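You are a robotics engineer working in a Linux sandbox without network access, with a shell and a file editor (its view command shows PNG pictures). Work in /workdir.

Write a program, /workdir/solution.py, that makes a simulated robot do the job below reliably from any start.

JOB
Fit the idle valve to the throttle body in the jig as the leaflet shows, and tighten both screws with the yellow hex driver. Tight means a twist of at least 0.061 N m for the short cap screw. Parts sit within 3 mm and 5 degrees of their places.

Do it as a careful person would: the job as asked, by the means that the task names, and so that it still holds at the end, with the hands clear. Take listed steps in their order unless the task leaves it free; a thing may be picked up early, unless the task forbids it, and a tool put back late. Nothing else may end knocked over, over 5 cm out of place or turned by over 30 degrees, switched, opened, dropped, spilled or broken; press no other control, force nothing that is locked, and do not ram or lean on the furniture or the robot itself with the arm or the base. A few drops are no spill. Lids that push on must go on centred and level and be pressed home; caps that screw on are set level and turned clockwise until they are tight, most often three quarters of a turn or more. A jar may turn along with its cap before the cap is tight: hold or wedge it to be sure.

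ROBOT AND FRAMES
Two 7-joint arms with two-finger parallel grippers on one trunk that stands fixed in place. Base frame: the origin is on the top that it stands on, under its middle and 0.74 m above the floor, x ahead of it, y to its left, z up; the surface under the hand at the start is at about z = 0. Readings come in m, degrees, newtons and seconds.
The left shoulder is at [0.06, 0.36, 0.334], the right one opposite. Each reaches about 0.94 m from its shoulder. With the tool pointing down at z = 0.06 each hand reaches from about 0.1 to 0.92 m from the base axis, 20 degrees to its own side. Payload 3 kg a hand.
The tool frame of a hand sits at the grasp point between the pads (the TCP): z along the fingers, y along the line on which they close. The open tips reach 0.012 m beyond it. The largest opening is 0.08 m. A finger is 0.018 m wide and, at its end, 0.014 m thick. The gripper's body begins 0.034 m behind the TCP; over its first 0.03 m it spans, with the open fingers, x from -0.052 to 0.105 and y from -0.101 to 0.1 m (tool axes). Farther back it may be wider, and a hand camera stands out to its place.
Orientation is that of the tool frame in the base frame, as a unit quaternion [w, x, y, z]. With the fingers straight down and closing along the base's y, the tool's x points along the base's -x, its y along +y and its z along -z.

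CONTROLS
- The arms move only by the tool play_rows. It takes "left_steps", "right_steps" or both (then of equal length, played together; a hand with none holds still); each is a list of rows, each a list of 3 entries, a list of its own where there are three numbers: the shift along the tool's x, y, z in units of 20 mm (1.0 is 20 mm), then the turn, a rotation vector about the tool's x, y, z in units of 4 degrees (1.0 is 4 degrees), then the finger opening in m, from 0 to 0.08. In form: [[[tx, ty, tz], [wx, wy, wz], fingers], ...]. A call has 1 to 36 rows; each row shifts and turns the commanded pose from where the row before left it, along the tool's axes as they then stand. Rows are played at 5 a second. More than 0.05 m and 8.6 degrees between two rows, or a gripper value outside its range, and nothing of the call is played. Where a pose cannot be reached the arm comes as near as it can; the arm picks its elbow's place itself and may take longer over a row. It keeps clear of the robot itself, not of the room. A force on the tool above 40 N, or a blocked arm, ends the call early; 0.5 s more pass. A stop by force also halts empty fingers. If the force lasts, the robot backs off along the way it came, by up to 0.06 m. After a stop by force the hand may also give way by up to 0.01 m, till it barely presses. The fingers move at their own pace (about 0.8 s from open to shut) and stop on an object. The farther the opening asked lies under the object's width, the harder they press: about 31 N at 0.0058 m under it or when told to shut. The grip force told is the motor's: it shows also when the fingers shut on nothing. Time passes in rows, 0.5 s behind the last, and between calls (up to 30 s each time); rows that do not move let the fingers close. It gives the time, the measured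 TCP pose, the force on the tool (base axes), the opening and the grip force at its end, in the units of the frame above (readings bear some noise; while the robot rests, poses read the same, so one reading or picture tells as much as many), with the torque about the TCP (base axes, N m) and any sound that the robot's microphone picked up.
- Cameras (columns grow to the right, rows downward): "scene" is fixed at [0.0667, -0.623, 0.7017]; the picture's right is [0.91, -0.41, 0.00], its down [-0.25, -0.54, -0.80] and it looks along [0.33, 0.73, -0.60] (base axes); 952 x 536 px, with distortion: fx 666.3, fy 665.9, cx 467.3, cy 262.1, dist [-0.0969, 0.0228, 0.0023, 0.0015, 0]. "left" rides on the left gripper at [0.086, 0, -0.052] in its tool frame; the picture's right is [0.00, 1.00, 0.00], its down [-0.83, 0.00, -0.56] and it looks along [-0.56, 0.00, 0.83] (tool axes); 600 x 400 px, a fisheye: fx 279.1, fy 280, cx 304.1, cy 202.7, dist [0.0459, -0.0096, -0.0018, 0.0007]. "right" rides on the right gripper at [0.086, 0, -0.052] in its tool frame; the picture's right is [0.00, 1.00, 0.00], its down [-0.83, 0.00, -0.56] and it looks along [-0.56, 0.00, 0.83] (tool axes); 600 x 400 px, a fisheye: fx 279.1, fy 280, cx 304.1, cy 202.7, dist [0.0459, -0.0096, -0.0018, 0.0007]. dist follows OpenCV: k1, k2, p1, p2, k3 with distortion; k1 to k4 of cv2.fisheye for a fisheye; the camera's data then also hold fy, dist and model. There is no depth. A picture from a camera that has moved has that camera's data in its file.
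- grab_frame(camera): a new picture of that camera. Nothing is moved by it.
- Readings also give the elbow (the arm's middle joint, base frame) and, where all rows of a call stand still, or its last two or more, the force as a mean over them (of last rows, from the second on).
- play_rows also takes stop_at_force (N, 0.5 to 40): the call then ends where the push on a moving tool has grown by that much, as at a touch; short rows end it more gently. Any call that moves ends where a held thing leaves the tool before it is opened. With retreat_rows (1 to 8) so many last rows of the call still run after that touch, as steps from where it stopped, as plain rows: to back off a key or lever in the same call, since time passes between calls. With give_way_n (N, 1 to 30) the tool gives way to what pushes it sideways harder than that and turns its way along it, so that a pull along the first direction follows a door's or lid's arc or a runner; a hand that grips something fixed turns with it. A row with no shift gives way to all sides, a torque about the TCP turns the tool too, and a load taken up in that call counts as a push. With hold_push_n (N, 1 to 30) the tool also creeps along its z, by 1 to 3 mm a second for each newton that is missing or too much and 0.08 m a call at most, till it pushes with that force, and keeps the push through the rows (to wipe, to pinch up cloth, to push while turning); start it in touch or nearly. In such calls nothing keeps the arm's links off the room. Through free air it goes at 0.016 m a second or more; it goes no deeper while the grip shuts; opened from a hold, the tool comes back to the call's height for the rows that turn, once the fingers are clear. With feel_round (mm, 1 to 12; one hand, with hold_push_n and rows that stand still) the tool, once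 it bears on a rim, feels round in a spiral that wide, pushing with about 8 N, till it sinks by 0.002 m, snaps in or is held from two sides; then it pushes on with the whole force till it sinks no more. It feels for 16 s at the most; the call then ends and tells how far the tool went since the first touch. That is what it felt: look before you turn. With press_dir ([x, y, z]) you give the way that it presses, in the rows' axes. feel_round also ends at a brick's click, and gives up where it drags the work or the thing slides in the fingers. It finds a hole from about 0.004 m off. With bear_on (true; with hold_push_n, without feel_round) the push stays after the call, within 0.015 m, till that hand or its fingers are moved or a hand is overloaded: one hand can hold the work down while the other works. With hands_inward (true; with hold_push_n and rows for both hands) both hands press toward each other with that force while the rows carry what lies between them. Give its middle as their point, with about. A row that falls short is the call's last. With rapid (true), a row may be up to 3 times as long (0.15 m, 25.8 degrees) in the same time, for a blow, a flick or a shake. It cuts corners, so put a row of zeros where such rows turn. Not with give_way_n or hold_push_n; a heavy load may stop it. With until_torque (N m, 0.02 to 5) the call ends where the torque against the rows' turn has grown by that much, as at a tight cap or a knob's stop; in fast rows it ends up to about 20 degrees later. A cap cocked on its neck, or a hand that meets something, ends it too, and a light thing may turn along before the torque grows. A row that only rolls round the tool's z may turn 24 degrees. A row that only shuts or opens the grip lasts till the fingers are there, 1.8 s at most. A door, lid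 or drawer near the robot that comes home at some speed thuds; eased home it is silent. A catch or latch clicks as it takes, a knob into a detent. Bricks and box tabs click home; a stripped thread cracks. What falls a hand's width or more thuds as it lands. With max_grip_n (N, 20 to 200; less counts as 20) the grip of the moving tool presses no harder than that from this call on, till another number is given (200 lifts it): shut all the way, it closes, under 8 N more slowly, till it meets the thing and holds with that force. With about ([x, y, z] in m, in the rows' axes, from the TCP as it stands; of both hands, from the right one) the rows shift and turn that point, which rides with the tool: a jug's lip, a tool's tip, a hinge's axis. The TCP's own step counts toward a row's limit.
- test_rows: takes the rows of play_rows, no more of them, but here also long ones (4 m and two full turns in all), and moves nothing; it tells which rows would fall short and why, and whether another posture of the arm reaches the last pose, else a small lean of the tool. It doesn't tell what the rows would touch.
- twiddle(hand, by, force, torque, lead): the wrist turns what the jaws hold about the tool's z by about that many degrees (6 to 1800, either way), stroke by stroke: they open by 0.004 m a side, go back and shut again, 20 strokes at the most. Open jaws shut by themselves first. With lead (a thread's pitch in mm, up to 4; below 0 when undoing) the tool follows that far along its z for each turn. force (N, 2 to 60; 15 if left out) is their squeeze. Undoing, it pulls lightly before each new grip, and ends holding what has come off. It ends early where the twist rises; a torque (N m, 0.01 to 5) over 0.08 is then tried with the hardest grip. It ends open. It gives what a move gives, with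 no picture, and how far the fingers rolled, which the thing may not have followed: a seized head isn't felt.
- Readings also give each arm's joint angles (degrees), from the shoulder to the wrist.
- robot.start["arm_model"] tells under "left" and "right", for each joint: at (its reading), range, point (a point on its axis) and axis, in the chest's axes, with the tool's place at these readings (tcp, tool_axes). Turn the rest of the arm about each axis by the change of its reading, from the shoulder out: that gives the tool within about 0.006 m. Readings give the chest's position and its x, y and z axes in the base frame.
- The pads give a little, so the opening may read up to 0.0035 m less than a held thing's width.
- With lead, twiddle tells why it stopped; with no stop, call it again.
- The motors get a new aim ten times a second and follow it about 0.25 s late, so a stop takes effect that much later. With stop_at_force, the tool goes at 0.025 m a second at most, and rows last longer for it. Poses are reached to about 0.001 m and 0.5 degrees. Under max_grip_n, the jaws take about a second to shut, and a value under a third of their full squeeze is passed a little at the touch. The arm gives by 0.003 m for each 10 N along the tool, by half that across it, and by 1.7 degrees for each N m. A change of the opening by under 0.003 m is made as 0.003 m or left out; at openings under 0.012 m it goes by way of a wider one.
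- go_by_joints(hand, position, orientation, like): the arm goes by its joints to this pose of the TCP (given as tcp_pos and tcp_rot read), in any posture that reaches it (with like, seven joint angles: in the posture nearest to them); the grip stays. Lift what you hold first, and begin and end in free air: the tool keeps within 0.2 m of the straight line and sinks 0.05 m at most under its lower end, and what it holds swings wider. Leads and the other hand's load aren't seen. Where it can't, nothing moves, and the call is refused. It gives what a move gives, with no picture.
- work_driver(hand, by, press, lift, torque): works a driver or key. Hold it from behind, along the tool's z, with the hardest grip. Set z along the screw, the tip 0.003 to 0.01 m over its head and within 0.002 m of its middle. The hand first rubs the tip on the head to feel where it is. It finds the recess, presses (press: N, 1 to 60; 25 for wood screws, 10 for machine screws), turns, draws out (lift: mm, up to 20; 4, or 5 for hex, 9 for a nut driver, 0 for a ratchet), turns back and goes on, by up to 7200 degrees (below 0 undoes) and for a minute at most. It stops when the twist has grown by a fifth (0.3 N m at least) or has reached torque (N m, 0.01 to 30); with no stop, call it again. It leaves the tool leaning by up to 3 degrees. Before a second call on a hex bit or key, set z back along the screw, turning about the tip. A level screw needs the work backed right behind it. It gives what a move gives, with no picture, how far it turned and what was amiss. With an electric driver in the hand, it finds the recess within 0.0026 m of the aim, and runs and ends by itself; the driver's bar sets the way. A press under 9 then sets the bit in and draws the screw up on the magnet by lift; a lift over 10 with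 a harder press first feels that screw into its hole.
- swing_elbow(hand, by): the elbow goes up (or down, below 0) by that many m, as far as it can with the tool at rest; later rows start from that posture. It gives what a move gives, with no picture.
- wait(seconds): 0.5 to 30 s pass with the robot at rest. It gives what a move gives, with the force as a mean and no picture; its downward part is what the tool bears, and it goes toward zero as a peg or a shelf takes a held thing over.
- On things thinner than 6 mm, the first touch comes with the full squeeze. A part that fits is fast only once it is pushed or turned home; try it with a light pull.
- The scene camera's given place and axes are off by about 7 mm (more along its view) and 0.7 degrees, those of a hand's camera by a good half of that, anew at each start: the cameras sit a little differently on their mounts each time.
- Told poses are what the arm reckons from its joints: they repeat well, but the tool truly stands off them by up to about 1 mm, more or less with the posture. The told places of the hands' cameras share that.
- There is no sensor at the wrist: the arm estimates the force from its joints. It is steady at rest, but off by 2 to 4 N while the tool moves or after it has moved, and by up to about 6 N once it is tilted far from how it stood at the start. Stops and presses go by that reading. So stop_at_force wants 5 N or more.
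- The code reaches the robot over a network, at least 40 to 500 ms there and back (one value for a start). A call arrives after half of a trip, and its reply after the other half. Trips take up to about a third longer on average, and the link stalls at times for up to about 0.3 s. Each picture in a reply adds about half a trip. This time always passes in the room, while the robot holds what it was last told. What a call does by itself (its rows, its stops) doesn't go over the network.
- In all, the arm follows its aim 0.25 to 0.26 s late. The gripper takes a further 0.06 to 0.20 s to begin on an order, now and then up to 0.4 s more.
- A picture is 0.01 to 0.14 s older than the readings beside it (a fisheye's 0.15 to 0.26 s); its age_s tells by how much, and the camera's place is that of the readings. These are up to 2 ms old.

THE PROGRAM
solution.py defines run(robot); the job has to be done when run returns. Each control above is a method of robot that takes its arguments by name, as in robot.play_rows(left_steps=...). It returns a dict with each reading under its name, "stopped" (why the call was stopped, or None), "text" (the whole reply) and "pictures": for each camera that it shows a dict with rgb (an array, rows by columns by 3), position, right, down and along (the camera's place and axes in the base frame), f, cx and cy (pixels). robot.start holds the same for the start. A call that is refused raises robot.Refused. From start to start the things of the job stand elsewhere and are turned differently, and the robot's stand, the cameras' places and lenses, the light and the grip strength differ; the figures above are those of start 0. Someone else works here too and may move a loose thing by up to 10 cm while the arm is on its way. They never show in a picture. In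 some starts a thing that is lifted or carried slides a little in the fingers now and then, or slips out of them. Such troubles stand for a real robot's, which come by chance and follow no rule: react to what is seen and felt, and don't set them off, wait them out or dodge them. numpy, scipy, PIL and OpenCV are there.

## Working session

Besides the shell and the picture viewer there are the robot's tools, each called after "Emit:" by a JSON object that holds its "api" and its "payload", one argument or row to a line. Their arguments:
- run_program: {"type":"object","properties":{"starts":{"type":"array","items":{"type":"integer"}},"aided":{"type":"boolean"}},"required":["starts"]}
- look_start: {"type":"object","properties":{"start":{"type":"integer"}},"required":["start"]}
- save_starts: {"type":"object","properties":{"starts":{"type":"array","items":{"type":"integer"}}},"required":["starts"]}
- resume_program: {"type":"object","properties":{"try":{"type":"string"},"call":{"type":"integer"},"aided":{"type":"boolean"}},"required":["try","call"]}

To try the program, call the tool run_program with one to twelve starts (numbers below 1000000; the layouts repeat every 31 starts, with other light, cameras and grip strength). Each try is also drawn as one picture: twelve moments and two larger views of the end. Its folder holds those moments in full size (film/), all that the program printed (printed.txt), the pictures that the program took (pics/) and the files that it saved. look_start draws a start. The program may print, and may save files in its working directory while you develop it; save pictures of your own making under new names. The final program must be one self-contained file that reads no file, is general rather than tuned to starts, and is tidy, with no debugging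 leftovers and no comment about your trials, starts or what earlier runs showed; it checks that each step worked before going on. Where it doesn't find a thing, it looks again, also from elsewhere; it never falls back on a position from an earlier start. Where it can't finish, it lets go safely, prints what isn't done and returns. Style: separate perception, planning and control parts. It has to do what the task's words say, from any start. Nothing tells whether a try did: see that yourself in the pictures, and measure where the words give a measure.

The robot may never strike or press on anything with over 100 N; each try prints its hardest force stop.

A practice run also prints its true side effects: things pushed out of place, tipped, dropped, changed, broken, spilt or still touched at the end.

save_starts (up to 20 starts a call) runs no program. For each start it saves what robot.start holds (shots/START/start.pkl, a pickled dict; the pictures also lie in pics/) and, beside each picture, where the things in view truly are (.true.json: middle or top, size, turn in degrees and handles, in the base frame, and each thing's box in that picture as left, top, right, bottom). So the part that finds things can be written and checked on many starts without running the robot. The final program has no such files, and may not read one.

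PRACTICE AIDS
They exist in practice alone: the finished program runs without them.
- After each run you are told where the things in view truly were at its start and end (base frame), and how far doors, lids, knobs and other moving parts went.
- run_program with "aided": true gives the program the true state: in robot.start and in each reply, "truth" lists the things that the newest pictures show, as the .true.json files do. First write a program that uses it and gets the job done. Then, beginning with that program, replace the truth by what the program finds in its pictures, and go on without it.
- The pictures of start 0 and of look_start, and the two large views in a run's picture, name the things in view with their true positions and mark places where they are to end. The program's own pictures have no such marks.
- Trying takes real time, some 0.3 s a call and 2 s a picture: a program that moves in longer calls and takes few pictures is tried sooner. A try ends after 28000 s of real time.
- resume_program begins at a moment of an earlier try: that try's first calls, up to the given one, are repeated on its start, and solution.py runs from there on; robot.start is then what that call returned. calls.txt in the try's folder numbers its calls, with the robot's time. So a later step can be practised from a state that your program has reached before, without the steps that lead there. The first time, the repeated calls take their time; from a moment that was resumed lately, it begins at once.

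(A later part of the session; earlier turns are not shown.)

```bash
cd /workdir && cat src/c_perception.py
```

```text
# ======================================================================================
# Perception
# ======================================================================================

def ramp(values, none, full):
    return np.clip((values - none) / (full - none), 0, 1)


def sample(image, pixels):
    flat = pixels.reshape(-1, pixels.shape[-2], 2).astype(np.float32)
    values = cv2.remap(image, flat, None, cv2.INTER_LINEAR, borderMode=cv2.BORDER_REPLICATE)
    return values.reshape(pixels.shape[:-1] + image.shape[2:])


def structure(image):
    """Each pixel's edge direction, as a doubled angle that is as long as the edge is strong, and that strength."""
    across, down = (cv2.Sobel(image, -1, *way, scale=1 / 8) for way in ((1, 0), (0, 1)))
    terms = np.dstack([(across ** 2 - down ** 2).sum(2), (2 * across * down).sum(2), (across ** 2 + down ** 2).sum(2)])
    terms = cv2.GaussianBlur(terms, (0, 0), 0.7)
    return terms[..., :2], terms[..., 2:]


def white_balance(rgb):
    """The gains that take a camera's colour cast out, from a picture that shows mostly the blue table."""
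    pixels = cv2.GaussianBlur(np.asarray(rgb, np.float32), (0, 0), 1.5)[40:330, 100:500].reshape(-1, 3)
    blueness = (pixels[:, 2] - pixels[:, 0]) / (pixels[:, 2] + pixels[:, 0] + 20)
    table = np.median(pixels[blueness >= 0.6 * np.percentile(blueness, 90)], 0) + 1
    return np.clip(TABLE_TINT * table[1] / table, 0.8, 1.25).astype(np.float32)


class View:
    """A hand camera's picture, with its fisheye lens, its pose and what of the robot stands in its way."""

    def __init__(self, picture, side, mount, gains, screens):
        axes = Rotation.from_matrix(np.column_stack([picture[name] for name in ("right", "down", "along")]))
        self.side, self.screens = side, list(screens)
        self.pose = frame(axes.as_matrix(), picture["position"]) @ mount
        self.focal, self.centre = np.array([picture["f"], picture["fy"]]), np.array([picture["cx"], picture["cy"]])
        self.bend = np.r_[picture["dist"][::-1], 1]
        self.image = cv2.GaussianBlur(np.minimum(np.asarray(picture["rgb"], np.float32) * gains, 255), (0, 0), 0.6)

    @property
    def eye(self):
        return self.pose[:3, 3]

    def scale(self, point):
        """The size of a pixel at that point."""
        return np.linalg.norm(point - self.eye) / self.focal[0]

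    def project(self, points):
        local = (points - self.eye) @ self.pose[:3, :3]
        aside = np.hypot(local[..., :1], local[..., 1:2]) + 1e-12
        slant = np.arctan2(aside, local[..., 2:])
        stretch = slant * np.polyval(self.bend, np.minimum(slant, 1.4) ** 2) / aside
        return self.centre + self.focal * local[..., :2] * stretch

    def ground(self, pixels, height=0.0):
        """Where the rays through these pixels come down to a height."""
        flat = (pixels - self.centre) / self.focal
        slant = bent = np.linalg.norm(flat, axis=-1, keepdims=True) + 1e-12
        for _ in range(6):
            slant = bent / np.polyval(self.bend, slant ** 2)
        rays = np.concatenate([np.sin(slant) * flat / bent, np.cos(slant)], -1) @ self.pose[:3, :3].T
        return self.eye + rays * (height - self.eye[2]) / np.minimum(rays[..., 2:], -0.02)

    def frames(self, pixels):
        """Whether pixels lie in the useful part of the picture; the palm fills its lowest rows."""
        rows = pixels[..., 1]
        return (rows > 4) & (rows < 0.88 * len(self.image)) & (np.linalg.norm(pixels - self.centre, axis=-1) < 280)

    def sees(self, points, screens):
        seen = self.frames(self.project(points))
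        for screen in self.screens + list(screens):
            seen[seen] = ~screen.hides(points[seen], self.eye)
        return seen

    def outline(self, thing, screens):
        """The points of a thing's outline that are in sight, in its frame, with their pixels and normals."""
        points, tangents = thing.outline(self.eye)
        seen = self.sees(apply(thing.pose, points), screens)
        points, tangents = points[seen], tangents[seen]
        pixels = self.project(apply(thing.pose, points))
        along = self.project(apply(thing.pose, points + 0.1 * MM * tangents)) - pixels
        return points, pixels, unit(along[:, ::-1] * [-1, 1] + 1e-12)

    def edges(self, thing, screens, span):
        """For the points of its outline: the picture's best edge within span pixels, and how clear it is."""
        points, pixels, normals = self.outline(thing, screens)
        if not len(points):
            return points, normals, np.zeros(0), np.zeros(0)
        steps = np.arange(-span - 1, span + 1.01, 0.5)
        profiles = sample(self.image, pixels[:, None] + steps[:, None] * normals[:, None])
        slopes = np.linalg.norm(profiles[:, 3:] - profiles[:, :-3], axis=2)
        steps = (steps[3:] + steps[:-3]) / 2
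        peaks = (slopes[:, 1:-1] >= slopes[:, :-2]) & (slopes[:, 1:-1] > slopes[:, 2:])
        clarity = peaks * slopes[:, 1:-1] / (slopes[:, 1:-1] + 25)
        best = (clarity * np.exp(-0.5 * (steps[1:-1] / span) ** 2)).argmax(1)
        rows = np.arange(len(best))
        before, peak, after = (slopes[rows, best + k] for k in range(3))
        offsets = steps[best + 1] + np.clip(0.25 * (after - before) / (2 * peak - before - after + 1e-6), -0.25, 0.25)
        return points, normals, (pixels * normals).sum(1) + offsets, clarity[rows, best] ** 2

    def blueness(self):
        red, _, blue = cv2.split(cv2.GaussianBlur(self.image, (0, 0), 0.6))
        return (blue - red) / (blue + red + 20)

    def tones(self):
        """For colours of the models, how well each pixel has them. Black counts against the table's light."""
        red, green, blue = cv2.split(self.image)
        light = self.image.mean(2)
        table = np.median(light[self.blueness > 0.15]) if (self.blueness > 0.15).any() else light.mean()
        brass = ramp((red + green - 2 * blue) / (red + green + 2 * blue + 40), 0.05, 0.16)
        black = ramp(light / table, 0.7, 0.45) * ramp(self.blueness, 0.28, 0.18) * (1 - brass)
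        return {"brass": brass, "black": black}

    def mark_steel(self, fixtures):
        """Add the tone of steel that lies about.

        Steel mirrors the room, so it shows only as something small that differs from its background
        and is not one of the fixtures' own edges, holes or bolts.
        """
        window = 1 + 2 * int(np.clip(12 * MM / self.scale(self.ground(self.centre)), 7, 24))
        around = cv2.medianBlur(self.image.round().astype(np.uint8), window).astype(np.float32)
        differs = np.abs(self.image - around).mean(2) / (around.mean(2) + 15)
        steel = ramp(cv2.morphologyEx(differs, cv2.MORPH_CLOSE, np.ones((3, 3))), 0.06, 0.2) * (1 - self.tones["brass"])
        known = np.zeros(self.image.shape[:2], np.uint8)
        for thing in fixtures:
            points, pixels, normals = self.outline(thing, [other for other in fixtures if other is not thing])
            lengths = 0.6 * thing.grain * self.focal[0] / np.linalg.norm(apply(thing.pose, points) - self.eye, axis=1)
            along = normals[:, ::-1] * [-1, 1] * lengths[:, None]
            cv2.polylines(known, np.stack([pixels - along, pixels + along], 1).round().astype(np.int32), False, 1, 3)
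            for corner in (corner for solid in thing.solids if solid.colour == "metal" and len(solid.polygon) == 4
                           for corner in apply(thing.pose, solid.corners[4:])):
                cv2.circle(known, self.project(corner).round().astype(int), int(5 * MM / self.scale(corner)), 1, -1)
        self.tones["steel"] = steel * (1 - cv2.morphologyEx(known, cv2.MORPH_CLOSE, np.ones((5, 5))))

    def ridges(self):
        """Each pixel's edge direction, as a doubled angle, with a length from 0 (no edge) to 1."""
        directions, power = structure(self.image)
        return directions / (power + 3 * np.median(power) + 3)

    def subtract(self, backdrop):
        """Leave out the edges that an earlier view from the same place shows too."""
        news = structure(self.image - backdrop.image)[1] / (structure(self.image)[1] + 1e-3)
        self.ridges = self.ridges * news.clip(0, 1)


class Slack:
    """Leave for things or views to move, all by one twist in their own frames, by about so many mm and degrees."""

    def __init__(self, movers, millimetres, degrees):
        self.movers = movers
        self.spread = np.r_[np.ones(3) * millimetres * MM, np.ones(3) * np.radians(degrees)] + 1e-7
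        self.total = np.zeros(6)


def adjust(views, things, screens, slacks, spans):
    """Move what has slack till the things' outlines lie on the edges in the pictures."""
    spreads = np.concatenate([slack.spread for slack in slacks])
    for span in spans:
        matches = [(view, thing, *view.edges(thing, [other for other in things + screens if other is not thing], span))
                   for view in views for thing in things]
        for _ in range(3):
            stiffness, pull = np.eye(len(spreads)), -np.concatenate([slack.total for slack in slacks]) / spreads
            for view, thing, points, normals, edges, weights in matches:
                points = apply(thing.pose, points)
                across = (view.project(points + np.vstack([0 * X, X, Y, Z])[:, None] * 1e-5) * normals).sum(2)
                misses, gradients = edges - across[0], (across[1:] - across[0]).T / 1e-5
                jacobian = np.zeros((len(points), len(slacks), 6))
                for (k, slack), (mover, sign) in itertools.product(enumerate(slacks), ((thing, 1), (view, -1))):
                    if mover in slack.movers:
                        axes, levers = sign * mover.pose[:3, :3], points - mover.pose[:3, 3]
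                        jacobian[:, k] = np.hstack([gradients @ axes, np.cross(levers, gradients) @ axes])
                jacobian = jacobian.reshape(len(points), len(spreads)) * spreads
                weighted = jacobian.T * 3 * weights / (1 + (misses / (0.3 * span)) ** 2)
                stiffness += weighted @ jacobian
                pull += weighted @ misses
            for slack, step in zip(slacks, (np.linalg.solve(stiffness, pull) * spreads).reshape(-1, 6)):
                slack.total += step
                for mover in slack.movers:
                    mover.pose = mover.pose @ twist(step)


def wobbles(views, millimetres=0.4):
    """Each view's pose is a little off, by the posture of its arm."""
    return [Slack([view], millimetres, 0.08) for view in views]


def match_footprint(views, things, yaws):
    """The pose at which the footprint of things best fits what covers the blue table, and how well."""
    cell = 4 * MM
    xs, ys = np.arange(-0.1, 1.0, cell), np.arange(-0.9, 0.8, cell)
    spots = grid(xs, ys, [3 * MM]).reshape(len(xs), len(ys), 3)
    covered = np.full(spots.shape[:2], np.nan, np.float32)
    for view in views:
        seen = view.sees(spots.reshape(-1, 3), []).reshape(covered.shape)
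        cover = 2 * ramp(sample(view.blueness, view.project(spots)), 0.2, 0.08) - 1
        covered = np.fmin(covered, np.where(seen, cover, np.nan))
    covered = np.nan_to_num(covered).astype(np.float32)
    half = int(max(np.linalg.norm(thing.corners[:, :2], axis=1).max() for thing in things) / cell) + 5
    steps = np.arange(-half, half + 1) * cell
    stencil = grid(steps, steps, [1.5 * MM])
    best = (-1, None)
    for yaw in yaws:
        distances = np.min([thing.at(turn(Z, yaw)).distance(stencil, 0.02) for thing in things], 0)
        inside, rim = (distances < 0) & (distances > -0.03), (distances > 0) & (distances < 0.02)
        weights = (inside / inside.sum() - rim / rim.sum()).reshape(len(steps), -1).astype(np.float32) / 2
        scores = cv2.filter2D(covered, -1, weights, borderType=cv2.BORDER_CONSTANT)
        scores[(spots[..., 0] < 0.15) | (spots[..., 0] > 0.7) | (np.abs(spots[..., 1]) > 0.5)] = -1
        if scores.max() > best[0]:
            best = (scores.max(), shift(spots.reshape(-1, 3)[scores.argmax()] * [1, 1, 0]) @ turn(Z, yaw))
    return best


def calibrate(views, fixtures, screens, spans):
    """Fit the fixtures and the two cameras' mounts together. Gives the change of each mount."""
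    mounts = {side: Slack([view for view in views if view.side == side], (5, 5, 8), 0.5) for side in SIDES}
    slacks = [Slack(fixtures, (10, 10, 0.3), (0, 0, 3)), *mounts.values()]
    adjust(views, fixtures, screens, slacks, spans)
    adjust(views, fixtures, screens, slacks + wobbles(views), (2.5, 2, 1.5))
    return {side: twist(slack.total) for side, slack in mounts.items()}


def edge_match(view, pixels, normals):
    """Up to 1, how well the picture's edges run through these pixels, across their normals."""
    doubled = np.column_stack([normals[:, 0] ** 2 - normals[:, 1] ** 2, 2 * normals.prod(1)])
    return (sample(view.ridges, pixels) * doubled).sum(-1).mean(-1)


def agreement(views, thing, screens):
    """How well a thing's outline lies on the edges of the pictures that show enough of it."""
    outlines = [(view, *view.outline(thing, screens)[1:]) for view in views]
    return np.mean([edge_match(*outline) for outline in outlines if len(outline[1]) > 30] or [0])


def likeness(thing, views, screens, shifts=np.zeros((1, 3))):
    """From 0 to 1, how much the pictures look like the thing, in its edges and colours, after each shift."""
    edges, tones, weights = [], [], []
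    for view in views:
        points, pixels, normals = view.outline(thing, screens)
        patches, colours = thing.patches(view.eye)
        patches = apply(thing.pose, patches)
        telling = np.isin(colours, list(view.tones))
        seen = view.sees(patches, screens) & telling
        if len(points) < 12 or (telling.any() and not seen.any()):
            continue
        moves = (view.project(thing.middle + shifts) - view.project(thing.middle))[:, None]
        edges.append(edge_match(view, pixels + moves, normals))
        shares = {colour: sample(view.tones[colour], view.project(patches[seen & (colours == colour)]) + moves).mean(1)
                  for colour in set(colours[seen])}
        counts = [np.sqrt((seen & (colours == colour)).sum()) for colour in shares]
        tones.append(np.average(list(shares.values()), 0, counts) if shares else np.ones(len(shifts)))
        weights.append(len(points) * (seen.sum() / telling.sum() if shares else 1) / view.scale(thing.middle))
    if not weights:
        return np.zeros(len(shifts))
    return np.average(edges, 0, weights).clip(0) * np.average(tones, 0, weights)


def best_match(guesses, views, screens, shifts, doubts=(0, 0)):
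    """The guesses, each after its best shift, the likeliest first. Doubts discount guesses and shifts."""
    scores = np.array([likeness(guess, views, screens, shifts) for guess in guesses])
    scores *= np.exp(-np.add.outer(*np.atleast_1d(*doubts)))
    return [guesses[k].at(shift(shifts[scores[k].argmax()]) @ guesses[k].pose) for k in np.argsort(-scores.max(1))]


def floor_under(points, fixtures):
    """The height of the table, or of the flat top of a fixture, under each point."""
    heights = np.zeros(len(points))
    for thing in fixtures:
        local = apply(inverse(thing.pose), points)
        for solid in thing.solids:
            if solid.colour in ("metal", "base") and len(solid.polygon) == 4:
                over = ((local > solid.bounds[0]) & (local < solid.bounds[1]))[:, :2].all(1)
                heights[over] = np.maximum(heights[over], thing.pose[2, 3] + solid.high)
    return heights


def laid(model, spot, lean, yaw):
    """A part that rests on a spot, with its middle over it."""
    turned = model.at(turn(Z, yaw) @ turn(X, lean))
    return model.at(shift(spot - turned.middle * [1, 1, 0] - turned.corners[:, 2].min() * Z) @ turned.pose)


def dropped(part, fixtures):
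    """A lying part, with its middle over the same spot, tipped so that it sinks lowest onto table and fixtures."""
    axes = (X, Y) if part.name == "plate" else [unit(np.cross(Z, part.pose[:3, 2]))]
    tips = np.array([turn(axis, tip) for axis in axes for tip in range(-48, 49, 3)])
    points = apply(tips, part.shell(np.ptp(part.bounds, axis=0).max() / 12) - part.middle)
    floors = floor_under((points + part.middle).reshape(-1, 3), fixtures).reshape(points.shape[:2])
    heights = (floors - points[..., 2]).max(1)
    return part.at(shift(np.r_[part.middle[:2], heights.min()]) @ tips[heights.argmin()] @ shift(-part.middle) @ part.pose)


def suspects(model, views, fixtures, screens, middle, reach):
    """Spots within reach of middle where a part's telltale colour shows in the pictures, the best first."""
    size = model.bounds[1] - model.bounds[0]
    cell = max(MM, max(reach) / 300)
    xs, ys = (np.arange(centre - half, centre + half, cell) for centre, half in zip(middle, reach))
    spots = grid(xs, ys, [0])
    spots[:, 2] = floor_under(spots, fixtures)
    above = spots + size.min() * 0.6 * Z
    total, weight = np.zeros(len(spots)), np.zeros(len(spots))
    for view in views:
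        sharpness = view.sees(above, screens) / ((above - view.eye) ** 2).sum(1)
        tone = sample(view.tones[TELLTALE[model.name]], view.project(above).reshape(len(xs), len(ys), 2))
        total, weight = total + sharpness * tone.ravel(), weight + sharpness
    for thing in fixtures:
        total[thing.hides(spots, thing.middle + 20 * Z)] = 0
    total[MAST.distance(spots, 0.02) < 0.01] = 0
    chart = cv2.GaussianBlur((total / (weight + 1e-6)).reshape(len(xs), len(ys)), (0, 0), 0.35 * size[1] / cell)
    window = np.ones((2 * int(0.4 * min(size.max(), 0.04) / cell) + 1,) * 2, np.uint8)
    peaks = np.flatnonzero((chart == cv2.dilate(chart, window)) & (chart > 0.1))
    peaks = peaks[np.argsort(-chart.flat[peaks])]
    return spots[peaks], chart.flat[peaks]


def settle(thing, views, screens):
    """Fit a resting part's pose to the pictures."""
    upward = np.abs(thing.pose[2, :3]) > 0.6
    slack = Slack([thing], np.where(upward, 0.6, 3), np.where(upward, 8, 1 if abs(thing.pose[2, 2]) > 0.999 else 4))
    views = [copy.copy(view) for view in views]
    adjust(views, [thing], screens, [slack, *wobbles(views, 0.25)], (4, 3, 2, 1.5))


def merit(thing, views, screens):
    """The likeness of a resting part. Seams and shadows lose by running on beyond its ends."""
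    if abs(min(other.distance(thing.shell(3 * MM), 0.01).min() for other in [TABLE, *screens])) > 2.5 * MM:
        return 0.0
    if any(other.hides(thing.middle[None], thing.middle + Z)[0] for other in screens):
        return 0.0
    along = thing.pose[:3, 2] * [1, 1, 0] * thing.bounds[1][2]
    scores = likeness(thing, views, screens, np.array([0 * along, along, -along]))
    shown = max(view.sees(thing.shell(3 * MM) + MM * Z, screens).mean() for view in views)
    return (scores[0] - (scores[1:].max() if abs(thing.pose[2, 2]) < 0.5 else 0)) * ramp(shown, 0.2, 0.6)


def examine(model, spot, views, fixtures, screens, askew=False):
    """How well a part that rests near a spot explains the pictures at best, and that part.

    Askew, it does not rest flat but has one end up on a fixture.
    """
    size = model.bounds[1] - model.bounds[0]
    probe = spot + size.min() * Z + np.array([X, -X, Y, -Y]) * size.min() / 2
    views = sorted(views, key=lambda view: view.scale(spot) / (view.sees(probe, screens).mean() + 0.01))[:3]
    reach = 0.3 * size.max() + 2 * MM
    steps = np.arange(-reach, reach, max(1.5 * views[0].scale(spot), reach / 10))
    turns = [(lean, yaw) for lean in RESTS[model.name]
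             for yaw in (range(0, 180, 8) if model is PLATE else range(0, 360, 12) if lean % 180 else [0])]
    if askew:
        flats = [laid(model, spot + step, lean, yaw) for step in grid(*[np.linspace(-reach, reach, 5)] * 2, [0])
                 for lean, yaw in turns if lean % 180 or model is PLATE]
        guesses = [guess for guess, flat in zip([dropped(flat, fixtures) for flat in flats], flats)
                   if angle(guess.pose[:3, 2], flat.pose[:3, 2]) > 5]
        guesses = best_match(guesses, views, screens, grid(*[steps[np.abs(steps) < 0.35 * reach]] * 2, [0]))[:4] if guesses else []
        guesses = [dropped(guess, fixtures) for guess in guesses]
    else:
        floors = floor_under(spot + grid(*[np.linspace(-0.4, 0.4, 15)] * 2, [0]) * size[0], fixtures)
        guesses = [laid(model, np.r_[spot[:2], height], *way) for height in {spot[2], floors.max()} for way in turns]
        guesses = best_match(guesses, views, screens, grid(steps, steps, [0]))[:4]
    for thing in guesses:
        settle(thing, views, screens)
    return max(((merit(thing, views, screens), thing) for thing in guesses), key=lambda guess: guess[0], default=(0, None))


def identify(model, middle, views, fixtures, screens):
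    """How well a part near a place explains close views at best, and that part."""
    spots = suspects(model, views, fixtures, screens, middle[:2], (0.03, 0.03))[0][:3]
    spots = [*spots, np.r_[middle[:2], floor_under(middle[None], fixtures)]]
    found = [(*examine(model, spot, views, fixtures, screens), spot) for spot in spots]
    score, part, spot = max(found, key=lambda entry: entry[0])
    if score < 0.75 and min(thing.distance(spot[None], 1)[0] for thing in fixtures) < 0.7 * np.ptp(model.bounds, axis=0).max():
        other_score, other = examine(model, spot, views, fixtures, screens, askew=True)
        if 0.9 * other_score > score and sum(agreement([view], other, screens) > 0.25 for view in views) > 1:
            return other_score, other
        tipped = dropped(part, fixtures) if abs(part.pose[2, 2]) < 0.5 else part
        if angle(tipped.pose[:3, 2], part.pose[:3, 2]) > 7 and merit(tipped, views, screens) > 0.7 * score:
            return score, tipped
    return score, part


def hole_seen(slide, views, screens):
    """Above 0 where the pictures show the slide's hole at its upper end, below 0 at its lower, else 0."""
    length, votes = SLIDE.bounds[1][2], []
    rings = np.array([np.column_stack([circle(radius, corners=12), np.zeros(12)]) for radius in (0.8, 1.6, 2.4, 6)])
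    for view, (height, way) in itertools.product(views, ((length, 1), (0, -1))):
        points = apply(slide.pose, rings + height * Z)
        facing = unit(view.eye - points[0, 0]) @ slide.pose[:3, 2] * way
        if facing > 0.5 and view.scale(points[0, 0]) < 0.9 * MM and view.sees(np.vstack(points), screens).mean() > 0.8:
            light = sample(view.image, view.project(points)).mean(2)
            votes.append(way * np.clip(0.62 - np.percentile(light[:3], 20) / np.median(light[3]), -0.3, 0.3))
    return np.mean(votes) if votes else 0.0


def slide_in_bore(slide, views):
    """Whether the pictures show brass, with a hole in it, where the slide's top belongs."""
    ring = apply(slide.pose, np.column_stack([circle(5.8, corners=24), np.full(24, SLIDE.bounds[1][2])]))
    brass = max(sample(view.tones["brass"], view.project(ring)).mean() for view in views)
    return brass > 0.3 and hole_seen(slide, views, []) > 0


def register(views, fixtures, fitted, screens, loose=()):
    """Bring close views into line with the fixtures, and loose slacks with the views. A fitted plate may turn."""
    slacks = [Slack([part], 0, (0, 0, 2)) for part in fitted if part.name == "plate"] + list(loose)
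    things = fixtures + fitted + [slack.movers[0] for slack in loose]
    adjust(views, things, screens, slacks + wobbles(views, 0.4 if loose else 0.8), (3, 2, 1.5) if loose else (5, 3, 2))


def find_held(held, tool, views, fixtures, fitted, screens, doubt):
    """Where a held part truly is, and its likeness.

    It is taken to have slid or swung between the pads only where that fits better by the factor doubt.
    """
    register(views, fixtures, fitted, screens + [held])
    things, pivot = fixtures + fitted + screens, tool @ shift(8 * MM * Z)
    guesses = [held.at(held.pose)]
    if len(views) > 1:
        lever = np.linalg.norm(held.corners - pivot[:3, 3], axis=1).max()
        swings, slides = np.arange(-8, 9), grid(np.arange(-7, 8), (-1, 0, 1), np.arange(-6, 12)) * MM
        swung = [held.at(pivot @ turn(Y, np.degrees(swing * 1.5 * MM / lever)) @ inverse(pivot) @ held.pose) for swing in swings]
        doubts = np.abs(swings) / 20, np.linalg.norm(slides, axis=1) / 0.04
        guesses += best_match(swung, views, things, slides @ tool[:3, :3].T, doubts)[:3]
    scores = []
    for guess in guesses:
        own = [copy.copy(view) for view in views]
        register(own, fixtures, fitted, screens, [Slack([guess], 1, (0.5, 1, 1))])
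        shown = sum(len(view.outline(guess, things)[0]) for view in own)
        scores.append((likeness(guess, own, things)[0], np.sqrt(shown), np.exp(-apart(guess.pose, held.pose) / 0.03)))
    best = np.argmax(np.prod(scores, 1) * ([doubt] + [score > 0.25 for score, *_ in scores[1:]]))
    return guesses[best], scores[best][0]


def find_seated(part, rise, views, fixtures, fitted, screens):
    """Where a part truly is that should be in its seat or stuck up to rise above it, and its likeness."""
    register(views, fixtures, fitted, screens + [part])
    shifts = grid(np.arange(-2, 3) * MM, np.arange(-2, 3) * MM, np.arange(-MM, rise, MM))
    part = best_match([part], views, fixtures + fitted + screens, shifts, (0, np.linalg.norm(shifts, axis=1) / 0.1))[0]
    register(views, fixtures, fitted, screens, [Slack([part], 1.5, (1.5, 1.5, 4))])
    return part, likeness(part, views, fixtures + fitted + screens)[0]
```

```bash
cd /workdir && cat src/d_planning.py
```

```text
# ======================================================================================
# Planning: postures, collision checks and routes
# ======================================================================================

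ROOM = 0.03             # clearances beyond this count alike
TRAVEL_MARGIN = 0.015
LIMIT_MARGIN = np.radians(7)
LIFT = 0.11             # how far above a part the hand begins to come straight down
CARRY_HEIGHT = 0.165    # of a part's lower end, where it begins to come straight down
LEANING = 2.0           # the cost of a level hand against one that points down
RELEASE = 0.008         # by how much the fingers open to let go


class Chain:
    """The kinematics and the bulk of one arm. Postures are joint angles in radians."""

    EASY = np.radians([0, 10, 0, 120, 0, 65, -45])
    STRAIN = np.array([0.3, 0.6, 0.8, 0.2, 0.35, 0.4, 0.15])

    def __init__(self, model, chest):
        self.reference = np.radians(model["at"])
        self.low, self.high = np.radians(model["range"]).T + [[LIMIT_MARGIN], [-LIMIT_MARGIN]]
        self.points = apply(chest, np.array(model["point"]))
        self.axes = unit(np.array(model["axis"]) @ chest[:3, :3].T)
        self.tool = chest @ frame(np.array(model["tool_axes"]).T, model["tcp"])
        self.generators = np.zeros((7, 4, 4))
        self.generators[:, :3, :3] = np.cross(np.eye(3), self.axes[:, None])
        self.generators[:, :3, 3] = np.cross(self.points, self.axes)
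        self.limbs = self._limbs()
        shoulder = self.points[1]
        self.pedestal = Thing("pedestal", [limb(shoulder * [1, 1, 0], shoulder + 0.04 * Z, 0.11)])
        self.precinct = Thing("precinct", [limb(shoulder * [1, 1, 0], shoulder, 0.155)])    # closed to the other arm
        self.failures = np.zeros((0, 7))    # postures that have led to nothing

    def _limbs(self):
        """Stretches of the arm: the joint that each rides on, its two ends and its radius."""
        shoulder, upper, elbow, wrist, flange = self.points[[1, 2, 3, 5, 6]]
        back = self.axes[4] * np.sign(self.axes[4] @ (elbow - wrist))
        knuckle = flange + self.axes[6] * (self.axes[6] @ (wrist - flange))
        return [(2, (shoulder + upper) / 2, upper, 0.07),
                (2, elbow - 0.05 * self.axes[3], elbow + 0.05 * self.axes[3], 0.07),
                (4, wrist + 0.384 * back, wrist + 0.2 * back, 0.065),
                (4, wrist + 0.2 * back, wrist + 0.08 * back, 0.08),
                (4, wrist - 0.07 * self.axes[5], wrist + 0.07 * self.axes[5], 0.06),
                (5, wrist, knuckle + 0.03 * unit(knuckle - flange), 0.06),
                (5, knuckle, (knuckle + flange) / 2, 0.052)]

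    def links(self, postures):
        """For each joint, how the link behind it has moved from the reference posture."""
        moved, links = np.eye(4), []
        for generator, change in zip(self.generators, (np.atleast_2d(postures) - self.reference).T):
            change = change[:, None, None]
            moved = moved @ (np.eye(4) + np.sin(change) * generator + (1 - np.cos(change)) * (generator @ generator))
            links.append(moved)
        return links

    def tools(self, postures):
        return self.links(postures)[-1] @ self.tool

    def spheres(self, postures):
        """Centres (postures by spheres by 3) and radii of spheres that cover the arm."""
        links, shares = self.links(postures), np.linspace(0, 1, 4)[:, None]
        centres = [apply(links[joint], start + shares * (end - start)) for joint, start, end, _ in self.limbs]
        return np.concatenate(centres, 1), np.repeat([radius for *_, radius in self.limbs], len(shares))

    def body(self, posture):
        links = self.links(posture)
        return Thing("arm", [limb(*apply(links[joint][0], np.array([start, end])), radius)
                             for joint, start, end, radius in self.limbs])

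    def solve(self, goals, seeds, rounds=40):
        """Postures near the seeds that reach the goals, and which of them do."""
        postures = seeds.copy()
        for step in range(rounds):
            links = self.links(postures)
            tools = links[-1] @ self.tool
            spin = np.cross(tools[:, :3, :3], goals[:, :3, :3], axis=1).sum(2) / 2
            size = np.linalg.norm(spin, axis=1, keepdims=True) + 1e-12
            cosine = ((tools[:, :3, :3] * goals[:, :3, :3]).sum((1, 2))[:, None] - 1) / 2
            error = np.hstack([goals[:, :3, 3] - tools[:, :3, 3], 0.3 * spin / size * np.arctan2(size, cosine)])
            axes = np.stack([link[:, :3, :3] @ axis for link, axis in zip(links, self.axes)], 1)
            points = np.concatenate([apply(link, point[None]) for link, point in zip(links, self.points)], 1)
            jacobian = np.concatenate([np.cross(axes, tools[:, None, :3, 3] - points), 0.3 * axes], 2)
            ease = np.clip(np.minimum(postures - self.low, self.high - postures) / 0.3, 0.05, 1)[:, :, None]
            pull = (0.15 if step < rounds - 10 else 0) * (seeds - postures)[:, :, None]
            forward = jacobian.transpose(0, 2, 1)
            effort = np.linalg.solve(forward @ (ease * jacobian) + 3e-4 * np.eye(6), error[:, :, None] - forward @ pull)
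            change = (pull + ease * jacobian @ effort)[:, :, 0]
            change /= np.maximum(1, np.abs(change).max(1, keepdims=True) / 0.35)
            postures = np.clip(postures + change, self.low, self.high)
        return postures, (np.linalg.norm(error, axis=1) < MM) & (postures[:, 3] > np.radians(35))

    def seeds(self, goal):
        """Postures to start from, with the elbow and the hand turned in different ways."""
        outward = apply(goal, -0.2 * Z) - self.points[0]
        seeds = []
        for swing, roll in itertools.product((-55, 0, 55), (-105, 0, 105)):
            seed = self.EASY + np.radians([0, 0, swing, 0, 0, 0, roll])
            seed[0] = self.axes[0, 2] * np.arctan2(outward[1], outward[0]) - 0.8 * seed[2]
            seeds.append(seed)
        return seeds

    def strain(self, postures):
        spare = np.minimum(postures - self.low, self.high - postures)
        distrust = 3 * np.exp(-((postures[:, None] - self.failures) ** 2).sum(2) / 0.5).sum(1)
        return ((postures - self.EASY) ** 2 @ self.STRAIN) + np.exp(-spare / 0.12).sum(-1) + distrust

    def distrust(self, posture):
        self.failures = np.vstack([self.failures, posture])


@dataclass
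class Hand:
    """What the planner has to know of an arm: its posture, its opening and what it holds."""
    side: str
    posture: np.ndarray
    opening: float
    load: Thing = None      # placed in the tool's frame


@dataclass
class Choice:
    """The option that was chosen: an arm's poses, and its posture at the first of them."""
    side: str
    index: int
    poses: list
    posture: np.ndarray
    cost: float


def looking(eye, target, roll, rise=10, aside=0):
    """The tool's pose at which its camera, at eye, sees target so many degrees above and beside the picture's middle."""
    return aligned(target - eye, eye, Y) @ turn(Z, roll) @ turn(Y, aside) @ turn(X, -rise) @ inverse(CAMERA)


@dataclass
class Seat:
    """Where a part is to go."""
    pose: np.ndarray            # the part's, when it is home
    mouth: float                # the height at which its lower end comes to the way in
    brim: float = -1.0          # the pads keep above this height; the part drops the rest of the way
    spins: range = range(0, 360, 15)
    entry: Thing = None         # a loose part with a hole that it has to go through first
    guided: bool = True         # it goes into or over something, and is not merely laid down
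    cost: float = 0.0

    def release(self, grip):
        """The part's pose at which a hand that has it in this grip lets go."""
        pads = apply(self.pose @ inverse(grip), PAD)[:, 2].min()
        return raised(self.pose, max(0, self.brim + 1.2 * MM - pads))

    def axis(self, height):
        """The point at which a part's lower end has to be at that height."""
        point = self.pose[:3, 3]
        if self.entry and height > self.mouth - 2 * MM:
            holes = apply(self.entry.pose, np.array([X, -X]) * POST_Y * MM)
            point = holes[np.linalg.norm(holes - point, axis=1).argmin()]
        return np.r_[point[:2], height]

    def holds(self, part):
        return apart(part.pose, self.pose) < 2.2 * MM and angle(part.pose[:3, 2], Z) < 8

    def home(self, part):
        """A part that this seat holds, turned as it was seen. The seat's own place is known better."""
        return part.at(aligned(Z, self.pose[:3, 3], part.pose[:3, 0]))


@dataclass
class Transfer:
    """How one arm takes a part to a seat."""
    grip: np.ndarray        # the part's pose in the tool's frame
    opening: float
    widths: tuple           # the least and the most that the opening may read once the part is held
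    pick: Choice
    seats: list
    cost: float


def eyes_round(target, distance, slant, bearings=()):
    """Places for a camera round a target, and how ill each fits the wish. Slant counts from the vertical."""
    eyes, costs = [], []
    for scale, tilt, way in itertools.product((1, 1.2, 1.5, 2), (-24, -12, 0, 12), range(0, 360, 20)):
        eyes.append(target + scale * distance * apply(turn(heading(way + 90), slant + tilt), Z))
        astray = min((angle(heading(way), heading(bearing)) for bearing in bearings), default=0)
        costs.append(5 * np.log(scale) + (tilt / 20) ** 2 + (astray / 35) ** 2)
    return np.array(eyes), np.array(costs)


def stances(part, neck):
    """The part's pose spun in each way that lets the pads close level. Poses in one list share their grips."""
    if abs(part.pose[2, 2]) > 0.9 or len(neck.spins) == 2:
        return [[part.pose @ turn(Z, spin) for spin in neck.spins]]
    level = np.degrees(np.arctan2(part.pose[2, 1], part.pose[2, 0]))
    return [[part.pose @ turn(Z, level + spin)] for spin in (0, 180)]


def best_grip(pose, neck, lean, floor):
    """A part's pose in the tool's frame with the most of its neck between the pads, and what that grip lacks."""
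    axes = turn(Y, 180 + lean)[:3, :3]
    axis, up = axes[:, 2], axes @ pose[2, :3]
    origins = (grid(np.arange(-16, 16.1, 0.5), [0], np.arange(-6, 22, 0.5)) - np.mean(neck.span) * axis) * MM
    line = origins[:, None] + np.linspace(*neck.span, 21)[:, None] * axis * MM
    depths = np.minimum(line - PAD.min(0), PAD.max(0) - line)[..., ::2].min(2) / MM
    length = np.ptp(neck.span)
    contact = ramp(depths, 0, 2.2).mean(1) * length / min(length, 11)
    pads = PAD - origins[:, None]
    bare = (pads @ axis).min(1) / MM
    lack = (4 * (1 - contact.clip(0, 1)) + 0.3 * (1 - ramp(depths, 0, 9).mean(1)) + 0.8 * ramp(bare, *neck.bare[::-1])
            + 10 * np.abs(line[..., 0].mean(1)))
    lack[(contact < 0.5) | (bare < neck.bare[0]) | ((pads @ up).min(1) + pose[2, 3] < floor + 0.6 * MM)
         | (origins[:, 2] + neck.top * MM * axis[2] < -30.6 * MM)] = np.inf
    return frame(axes, origins[lack.argmin()]), lack.min()


def pinches(part, floor, settings):
    """Tool poses that take a lying part between the pads at any angle, with their openings and what each lacks.

    A setting is spin, lean and roll of the hand (degrees) and its shift across and along the pads (mm).
    """
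    poses = np.tile(np.eye(4), (len(settings), 1, 1))
    poses[:, :3, :3] = Rotation.from_euler("ZYX", settings[:, :3] + [0, 180, 0], degrees=True).as_matrix()
    axes, core = poses[:, :3, :3], apply(part.pose, 0.62 * part.bounds[1][2] * Z)
    inner = np.column_stack([settings[:, 3:] * MM, np.zeros(len(settings))])
    openings = 2 * np.abs((part.corners - core) @ axes[:, :, 1].T + inner[:, 1]).max(0) + 4 * MM
    openings = openings.clip(0.013)
    sag = 9 * MM * np.abs(axes[:, 2, 0]) + (openings / 2 + 14 * MM) * np.abs(axes[:, 2, 1]) - 12 * MM * axes[:, 2, 2]
    inner[:, 2] = (core[2] - floor - 0.6 * MM - sag - (inner * axes[:, 2]).sum(1)) / axes[:, 2, 2]
    poses[:, :3, 3] = core - (axes @ inner[:, :, None])[:, :, 0]
    bite = np.minimum(inner - PAD.min(0), PAD.max(0) - inner)[:, ::2].min(1) / MM
    lack = 3 * np.exp(0.8 - bite.clip(-3)) + (settings[:, 1] / 60) ** 2 + np.abs(settings[:, 4]) / 30
    return poses, openings, lack + 1000 * (openings - WIDE_OPEN).clip(0)


def spare_seats(part, side, things, spins=range(1)):
    """Places on the open table at which an arm can lay a part down the way up that it is, the roomiest first."""
    spots = grid(np.arange(0.25, 0.5, 0.015), np.arange(-0.42, 0.43, 0.015), [0])
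    away = np.linalg.norm(spots - [0.35, 0.1 if side == "left" else -0.1, 0], axis=1)
    merits = np.zeros(len(spots))
    for height, wanted in ((0.008, 0.02), (0.008, 0.05), (0.08, 0.135)):      # for the part, the fingers and the palm
        room = np.min([thing.distance(spots + height * Z, wanted) for thing in things if thing is not TABLE], 0)
        merits += np.minimum(room / wanted, 1)
    centred = shift(-np.r_[part.middle[:2], part.corners[:, 2].min() - 0.7 * MM]) @ part.pose
    seats = []
    for rank, weight in enumerate((0.4, 0.4, 3)):
        spot = spots[(merits - weight * away).argmax()]
        merits[np.linalg.norm(spots - spot, axis=1) < 0.1] = -np.inf
        seats += [Seat(shift(spot) @ turn(Z, yaw) @ centred, 0.03, 0.0, spins, guided=False, cost=rank ** 2)
                  for yaw in range(0, 360, 30)]
    return seats


class Planner:
    def __init__(self, start):
        chest = frame(np.array(start["chest axes"]).T, start["chest position"])
        self.chains = {side: Chain(start["arm_model"][side], chest) for side in SIDES}
        self.random = np.random.default_rng(0)

    def bulk(self, hand):
        """An arm as things in the room."""
        chain = self.chains[hand.side]
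        tool = chain.tools(hand.posture)[0]
        things = [chain.body(hand.posture), PALM.at(tool), fingers(round(hand.opening, 3)).at(tool)]
        return things + ([hand.load.at(tool @ hand.load.pose)] if hand.load else [])

    @staticmethod
    def _gap(points, radii, things):
        """For each row of points, the least room between the spheres round them and the things."""
        flat, radii = points.reshape(-1, 3), np.broadcast_to(radii, points.shape[:2])
        gaps = np.min([thing.distance(flat, ROOM + radii.max()) for thing in things], 0)
        return np.minimum((gaps.reshape(radii.shape) - radii).min(1), ROOM)

    def hand_room(self, poses, openings, things, load=None, fine=True):
        """The clearance of a hand at each pose. The palm counts as 2 mm larger than it is."""
        parts = [fingers(0).shell((4 if fine else 12) * MM), PALM.shell((9 if fine else 22) * MM),
                 load.shell(8 * MM) if load else np.zeros((0, 3))]
        points, kinds = np.vstack(parts), np.repeat(range(3), [len(part) for part in parts])
        spread = np.outer((kinds == 0) * np.sign(points[:, 1]) / 2, Y)
        poses, openings = np.asarray(poses), np.broadcast_to(openings, len(poses))[:, None, None]
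        return np.concatenate([self._gap(apply(poses[k:k + 100], points + openings[k:k + 100] * spread),
                                         (kinds == 1) * 2 * MM, things) for k in range(0, len(poses), 100)])

    def arm_room(self, side, postures, things):
        chain = self.chains[side]
        centres, radii = chain.spheres(postures)
        return np.minimum(self._gap(centres, radii, [thing for thing in things if thing is not chain.pedestal]),
                          self._gap(centres[:, 12:], radii[12:], [chain.pedestal]))

    def postures(self, hand, stages, things):
        """For each list of poses, the best posture at the first one from which the arm gets to all.

        Gives the postures and their costs, which are infinite where there is none.
        """
        chain, stages = self.chains[hand.side], np.asarray(stages)
        seeds = np.array([chain.seeds(poses[0]) + [hand.posture] for poses in stages])
        goals = np.repeat(stages, seeds.shape[1], axis=0)
        first, good = chain.solve(goals[:, 0], seeds.reshape(-1, 7))
        costs = 0.3 * np.abs(first - hand.posture).max(1)
        postures = first.copy()
        for stage in range(stages.shape[1]):
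            alive = np.flatnonzero(good)
            if not len(alive):
                break
            if stage:
                postures[alive], good[alive] = chain.solve(goals[alive, stage], postures[alive], rounds=14)
            room = self.arm_room(hand.side, postures[alive], things)
            good[alive] &= room > 0
            costs[alive] += (chain.strain(postures[alive]) + 1 - room / ROOM) / stages.shape[1]
        costs = np.where(good, costs, np.inf).reshape(len(stages), -1)
        return first.reshape(seeds.shape)[np.arange(len(stages)), costs.argmin(1)], costs.min(1)

    def choose(self, hand, stages, costs, things, most=480):
        """Of several lists of poses with their costs, the best that the arm can follow, or None."""
        order = [k for k in np.argsort(costs) if np.isfinite(costs[k])][:most]
        best = None
        for first in range(0, len(order), 40):
            batch = order[first:first + 40]
            if best and best.cost < costs[batch[0]] + 1:
                break
            postures, strains = self.postures(hand, [stages[k] for k in batch], things)
            totals = costs[batch] + strains
            k = totals.argmin()
            if totals[k] < (best.cost if best else np.inf):
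                best = Choice(hand.side, batch[k], list(stages[batch[k]]), postures[k], totals[k])
        return best

    def viewpoint(self, hand, points, eyes, costs, things, screens):
        """Where to hold the hand so that its camera, at one of the eyes, sees points past the screens."""
        hidden = np.array([np.any([screen.hides(points, eye) for screen in screens], 0).mean() for eye in eyes])
        cramped = np.min([thing.distance(eyes, ROOM) for thing in things], 0) < ROOM
        costs = np.where(cramped | (hidden > 0.7), np.inf, costs + 12 * hidden)
        order, best = np.argsort(costs)[:np.isfinite(costs).sum()], None
        aims = [(roll + 10 * k, *aim) for k, aim in enumerate(((10, 0), (26, 0), (12, 28), (12, -28)))
                for roll in range(0, 360, 40)]
        for first in range(0, len(order), 20):
            batch = order[first:first + 20]
            if best and best.cost < costs[batch[0]] + 2:
                break
            poses = np.array([looking(eyes[k], points.mean(0), *aim) for k in batch for aim in aims])
            room = self.hand_room(poses, hand.opening, things, hand.load, fine=False)
            totals = np.add.outer(costs[batch], [(abs(aside) + rise - 10) / 60 for _, rise, aside in aims]).ravel()
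            totals = np.where(room > TRAVEL_MARGIN, totals + 1 - room / ROOM + 0.6 * (1 + poses[:, 2, 2]), np.inf)
            choices = [best, self.choose(hand, poses[:, None], totals, things, most=120)]
            best = min(filter(None, choices), key=lambda choice: choice.cost, default=None)
        return best

    def sweep(self, hand, poses):
        """The room that an empty arm takes up while it goes through poses."""
        things, postures = [], hand.posture[None]
        for pose in poses:
            postures, _ = self.chains[hand.side].solve(pose[None], postures, rounds=14)
            things += [self.chains[hand.side].body(postures[0]), PALM.at(pose), fingers(round(hand.opening, 3)).at(pose)]
        return things

    def descent(self, hand, ends, heights, things, openings, costs=0.0):
        """Of several poses for a hand to come straight down to, each from its height, the best, or None."""
        ends = np.asarray(ends)
        heights, openings = np.broadcast_to(heights, len(ends)), np.broadcast_to(openings, len(ends))
        costs = costs + LEANING * (1 + ends[:, 2, 2])
        for rise, least, ample in ((0, 0.2, 0.3), (2, 1, 2.5), (6, 1, 6), (14, 1, 12), (30, 1.5, 20), (60, 2, 20)):
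            alive = np.flatnonzero(np.isfinite(costs))
            if len(alive):
                poses = [raised(ends[k], min(rise * MM, heights[k])) for k in alive]
                room = self.hand_room(poses, openings[alive], things) / MM
                costs[alive] += np.where(room > least, 0.8 * ramp(room, ample, least) ** 2, np.inf)
        return self.choose(hand, [[raised(end, height), end] for end, height in zip(ends, heights)], costs, things)

    def placing(self, hand, grip, width, seats, things):
        """The best seat for a part in this grip, spun as the part will be, and the way down to it; or None."""
        seats = [replace(seat, pose=seat.pose @ turn(Z, spin)) for seat in seats for spin in seat.spins]
        releases = np.array([seat.release(grip) for seat in seats])
        heights = np.minimum([seat.mouth + 0.06 for seat in seats], CARRY_HEIGHT) - releases[:, 2, 3]
        choice = self.descent(hand, releases @ inverse(grip), heights, things, width + RELEASE,
                              np.array([seat.cost for seat in seats]))
        return choice and (seats[choice.index], choice)

    def transfer(self, hand, part, necks, floors, seats, things):
        """The best way for an arm to take a part by a neck to one of the seats, or None."""
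        options, best = [], None
        for neck, floor in itertools.product(necks, floors):
            for poses, lean in itertools.product(stances(part, neck), neck.leans):
                grip, lack = best_grip(poses[0], neck, lean, floor)
                placed = [seat.pose @ turn(Z, spin) for seat in seats[:2] for spin in seat.spins]
                downs = [-(np.array(ends) @ inverse(grip))[:, 2, 2].min() for ends in (poses, placed)]
                if np.isfinite(lack) and downs[0] > 0.45 and downs[1] > 0:
                    options.append((lack + LEANING * (2 - sum(downs)), lack, neck, grip, poses))
        for least, lack, neck, grip, poses in sorted(options, key=lambda option: option[0]):
            if best and best.cost < least + 2:
                break
            width = neck.width * MM
            openings = np.repeat([width + 12 * MM, width + 5.5 * MM], len(poses))
            pick = self.descent(hand, np.array(poses * 2) @ inverse(grip), LIFT, things + [part], openings,
                                np.repeat([0, 1.2], len(poses)))
            placing = pick and self.placing(hand, grip, width, seats, things)
            cost = lack + pick.cost + placing[1].cost if placing else np.inf
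            if cost < (best.cost if best else np.inf):
                best = Transfer(grip, openings[pick.index], (width - neck.slack * MM, width + 1.5 * MM), pick, seats, cost)
        return best

    def rough_picks(self, part, floor, things):
        """Pinches that get at a part in a tight corner, found by trying and improving, with openings and costs."""
        def rate(settings, fine):
            poses, openings, costs = pinches(part, floor, settings)
            above = raised(poses, 3 * MM)
            room = np.minimum(self.hand_room(above, openings, things, fine=fine),
                              self.hand_room(above, openings / 3, things, fine=False)) / MM
            return costs + np.maximum(3.3 - room, 0) ** 1.5

        reach = np.array([180, 60, 10, 9, 25])
        settings = self.random.uniform(-reach, reach, (6000, 5))
        settings = settings[np.argsort(pinches(part, floor, settings)[2])[:2500]]
        settings = settings[np.argsort(rate(settings, False))[:40]]
        for step in np.geomspace(1, 0.12, 16):
            changes = self.random.normal(0, step, (8, 40, 5)) * [12, 9, 3, 2, 5]
            tries = np.concatenate([[settings], settings + changes])
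            settings = tries[rate(tries.reshape(-1, 5), step < 0.3).reshape(9, 40).argmin(0), np.arange(40)]
        return *pinches(part, floor, settings)[:2], rate(settings, True)

    def rescue(self, hand, part, picks, things):
        """The best way for an arm to take a part to the open table by one of the rough picks, or None."""
        poses, openings, costs = picks
        pick = self.descent(hand, poses, LIFT, things, openings, costs)
        if pick:
            grip = inverse(poses[pick.index]) @ part.pose
            grip = shift(-part.at(grip).middle * Y) @ grip
            return Transfer(grip, openings[pick.index], (2.5 * MM, WIDE_OPEN), pick, spare_seats(part, hand.side, things), pick.cost)
        return None

    def _exits(self, chain, posture):
        """Postures with the hand drawn up or back, and with the elbow swung."""
        tool = chain.tools(posture)[0]
        goals = [raised(tool @ shift(-back * Z), up) for up, back in ((0.05, 0), (0.14, 0), (0, 0.07), (0.07, 0.07))]
        postures, good = chain.solve(np.array(goals), np.tile(posture, (len(goals), 1)), rounds=20)
        return postures[good]

    def route(self, hand, goal, things, detour=False):
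        """Postures that lead to the goal with straight, free joint moves between them, or None."""
        chain, start = self.chains[hand.side], hand.posture

        def room(postures):
            return np.minimum(self.hand_room(chain.tools(postures), hand.opening, things, hand.load, fine=False),
                              self.arm_room(hand.side, postures, things) + TRAVEL_MARGIN / 2)

        ends = np.array([start, goal])
        room_at_ends = room(ends) - 2 * MM

        def free(one, other):
            path = np.linspace(one, other, 2 + int(np.abs(other - one).max() / np.radians(1.5)))
            wanted = (room_at_ends + 0.03 * np.abs(path[:, None] - ends).max(2)).min(1).clip(None, TRAVEL_MARGIN)
            return all((room(path[part]) >= wanted[part]).all() for part in (slice(None, None, 6), slice(None)))

        if not detour and free(start, goal):
            return [goal]
        trees = [[[end]] + [[end, node] for node in self._exits(chain, end) if free(end, node)] for end in ends]
        links = [] if detour else list(itertools.product(*trees))[1:]
        for one, other in sorted(links, key=lambda pair: len(pair[0]) + len(pair[1])):
            if free(one[-1], other[-1]):
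                return (one + other[::-1])[1:]
        for attempt in range(800):
            grown, other = trees[attempt % 2], trees[1 - attempt % 2]
            centre = start + self.random.random() * (goal - start) if attempt % 6 < 4 else grown[-1][-1]
            sample = centre + self.random.normal(0, 0.25 + attempt / 800, 7)
            branch = min(grown, key=lambda path: np.linalg.norm(path[-1] - sample))
            step = sample - branch[-1]
            node = np.clip(branch[-1] + step * min(1, 0.8 / np.abs(step).max()), chain.low, chain.high)
            if not free(branch[-1], node):
                continue
            grown.append(branch + [node])
            twig = min(other, key=lambda path: np.linalg.norm(path[-1] - node))
            if free(node, twig[-1]):
                path = grown[-1] + twig[::-1]
                path = path[::-1] if attempt % 2 else path
                return path[1:] if detour else self._shortened(path, free)[1:]
        return None

    @staticmethod
    def _shortened(path, free):
        kept, place = [path[0]], 0
        while place < len(path) - 1:
            place = next(k for k in range(len(path) - 1, place, -1) if k == place + 1 or free(path[place], path[k]))
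            kept.append(path[place])
        return kept

    def hops(self, side, start, route):
        """A route cut into joint moves in which the tool keeps close to a straight line."""
        chain, hops = self.chains[side], []
        for one, other in zip([start] + route, route):
            for count in range(1, 9):
                path = np.linspace(one, other, 2 * count + 1)
                places = chain.tools(path)[:, :3, 3]
                if np.linalg.norm(places[1::2] - (places[:-1:2] + places[2::2]) / 2, axis=1).max() < 0.04:
                    break
            hops += list(path[2::2])
        return hops
```

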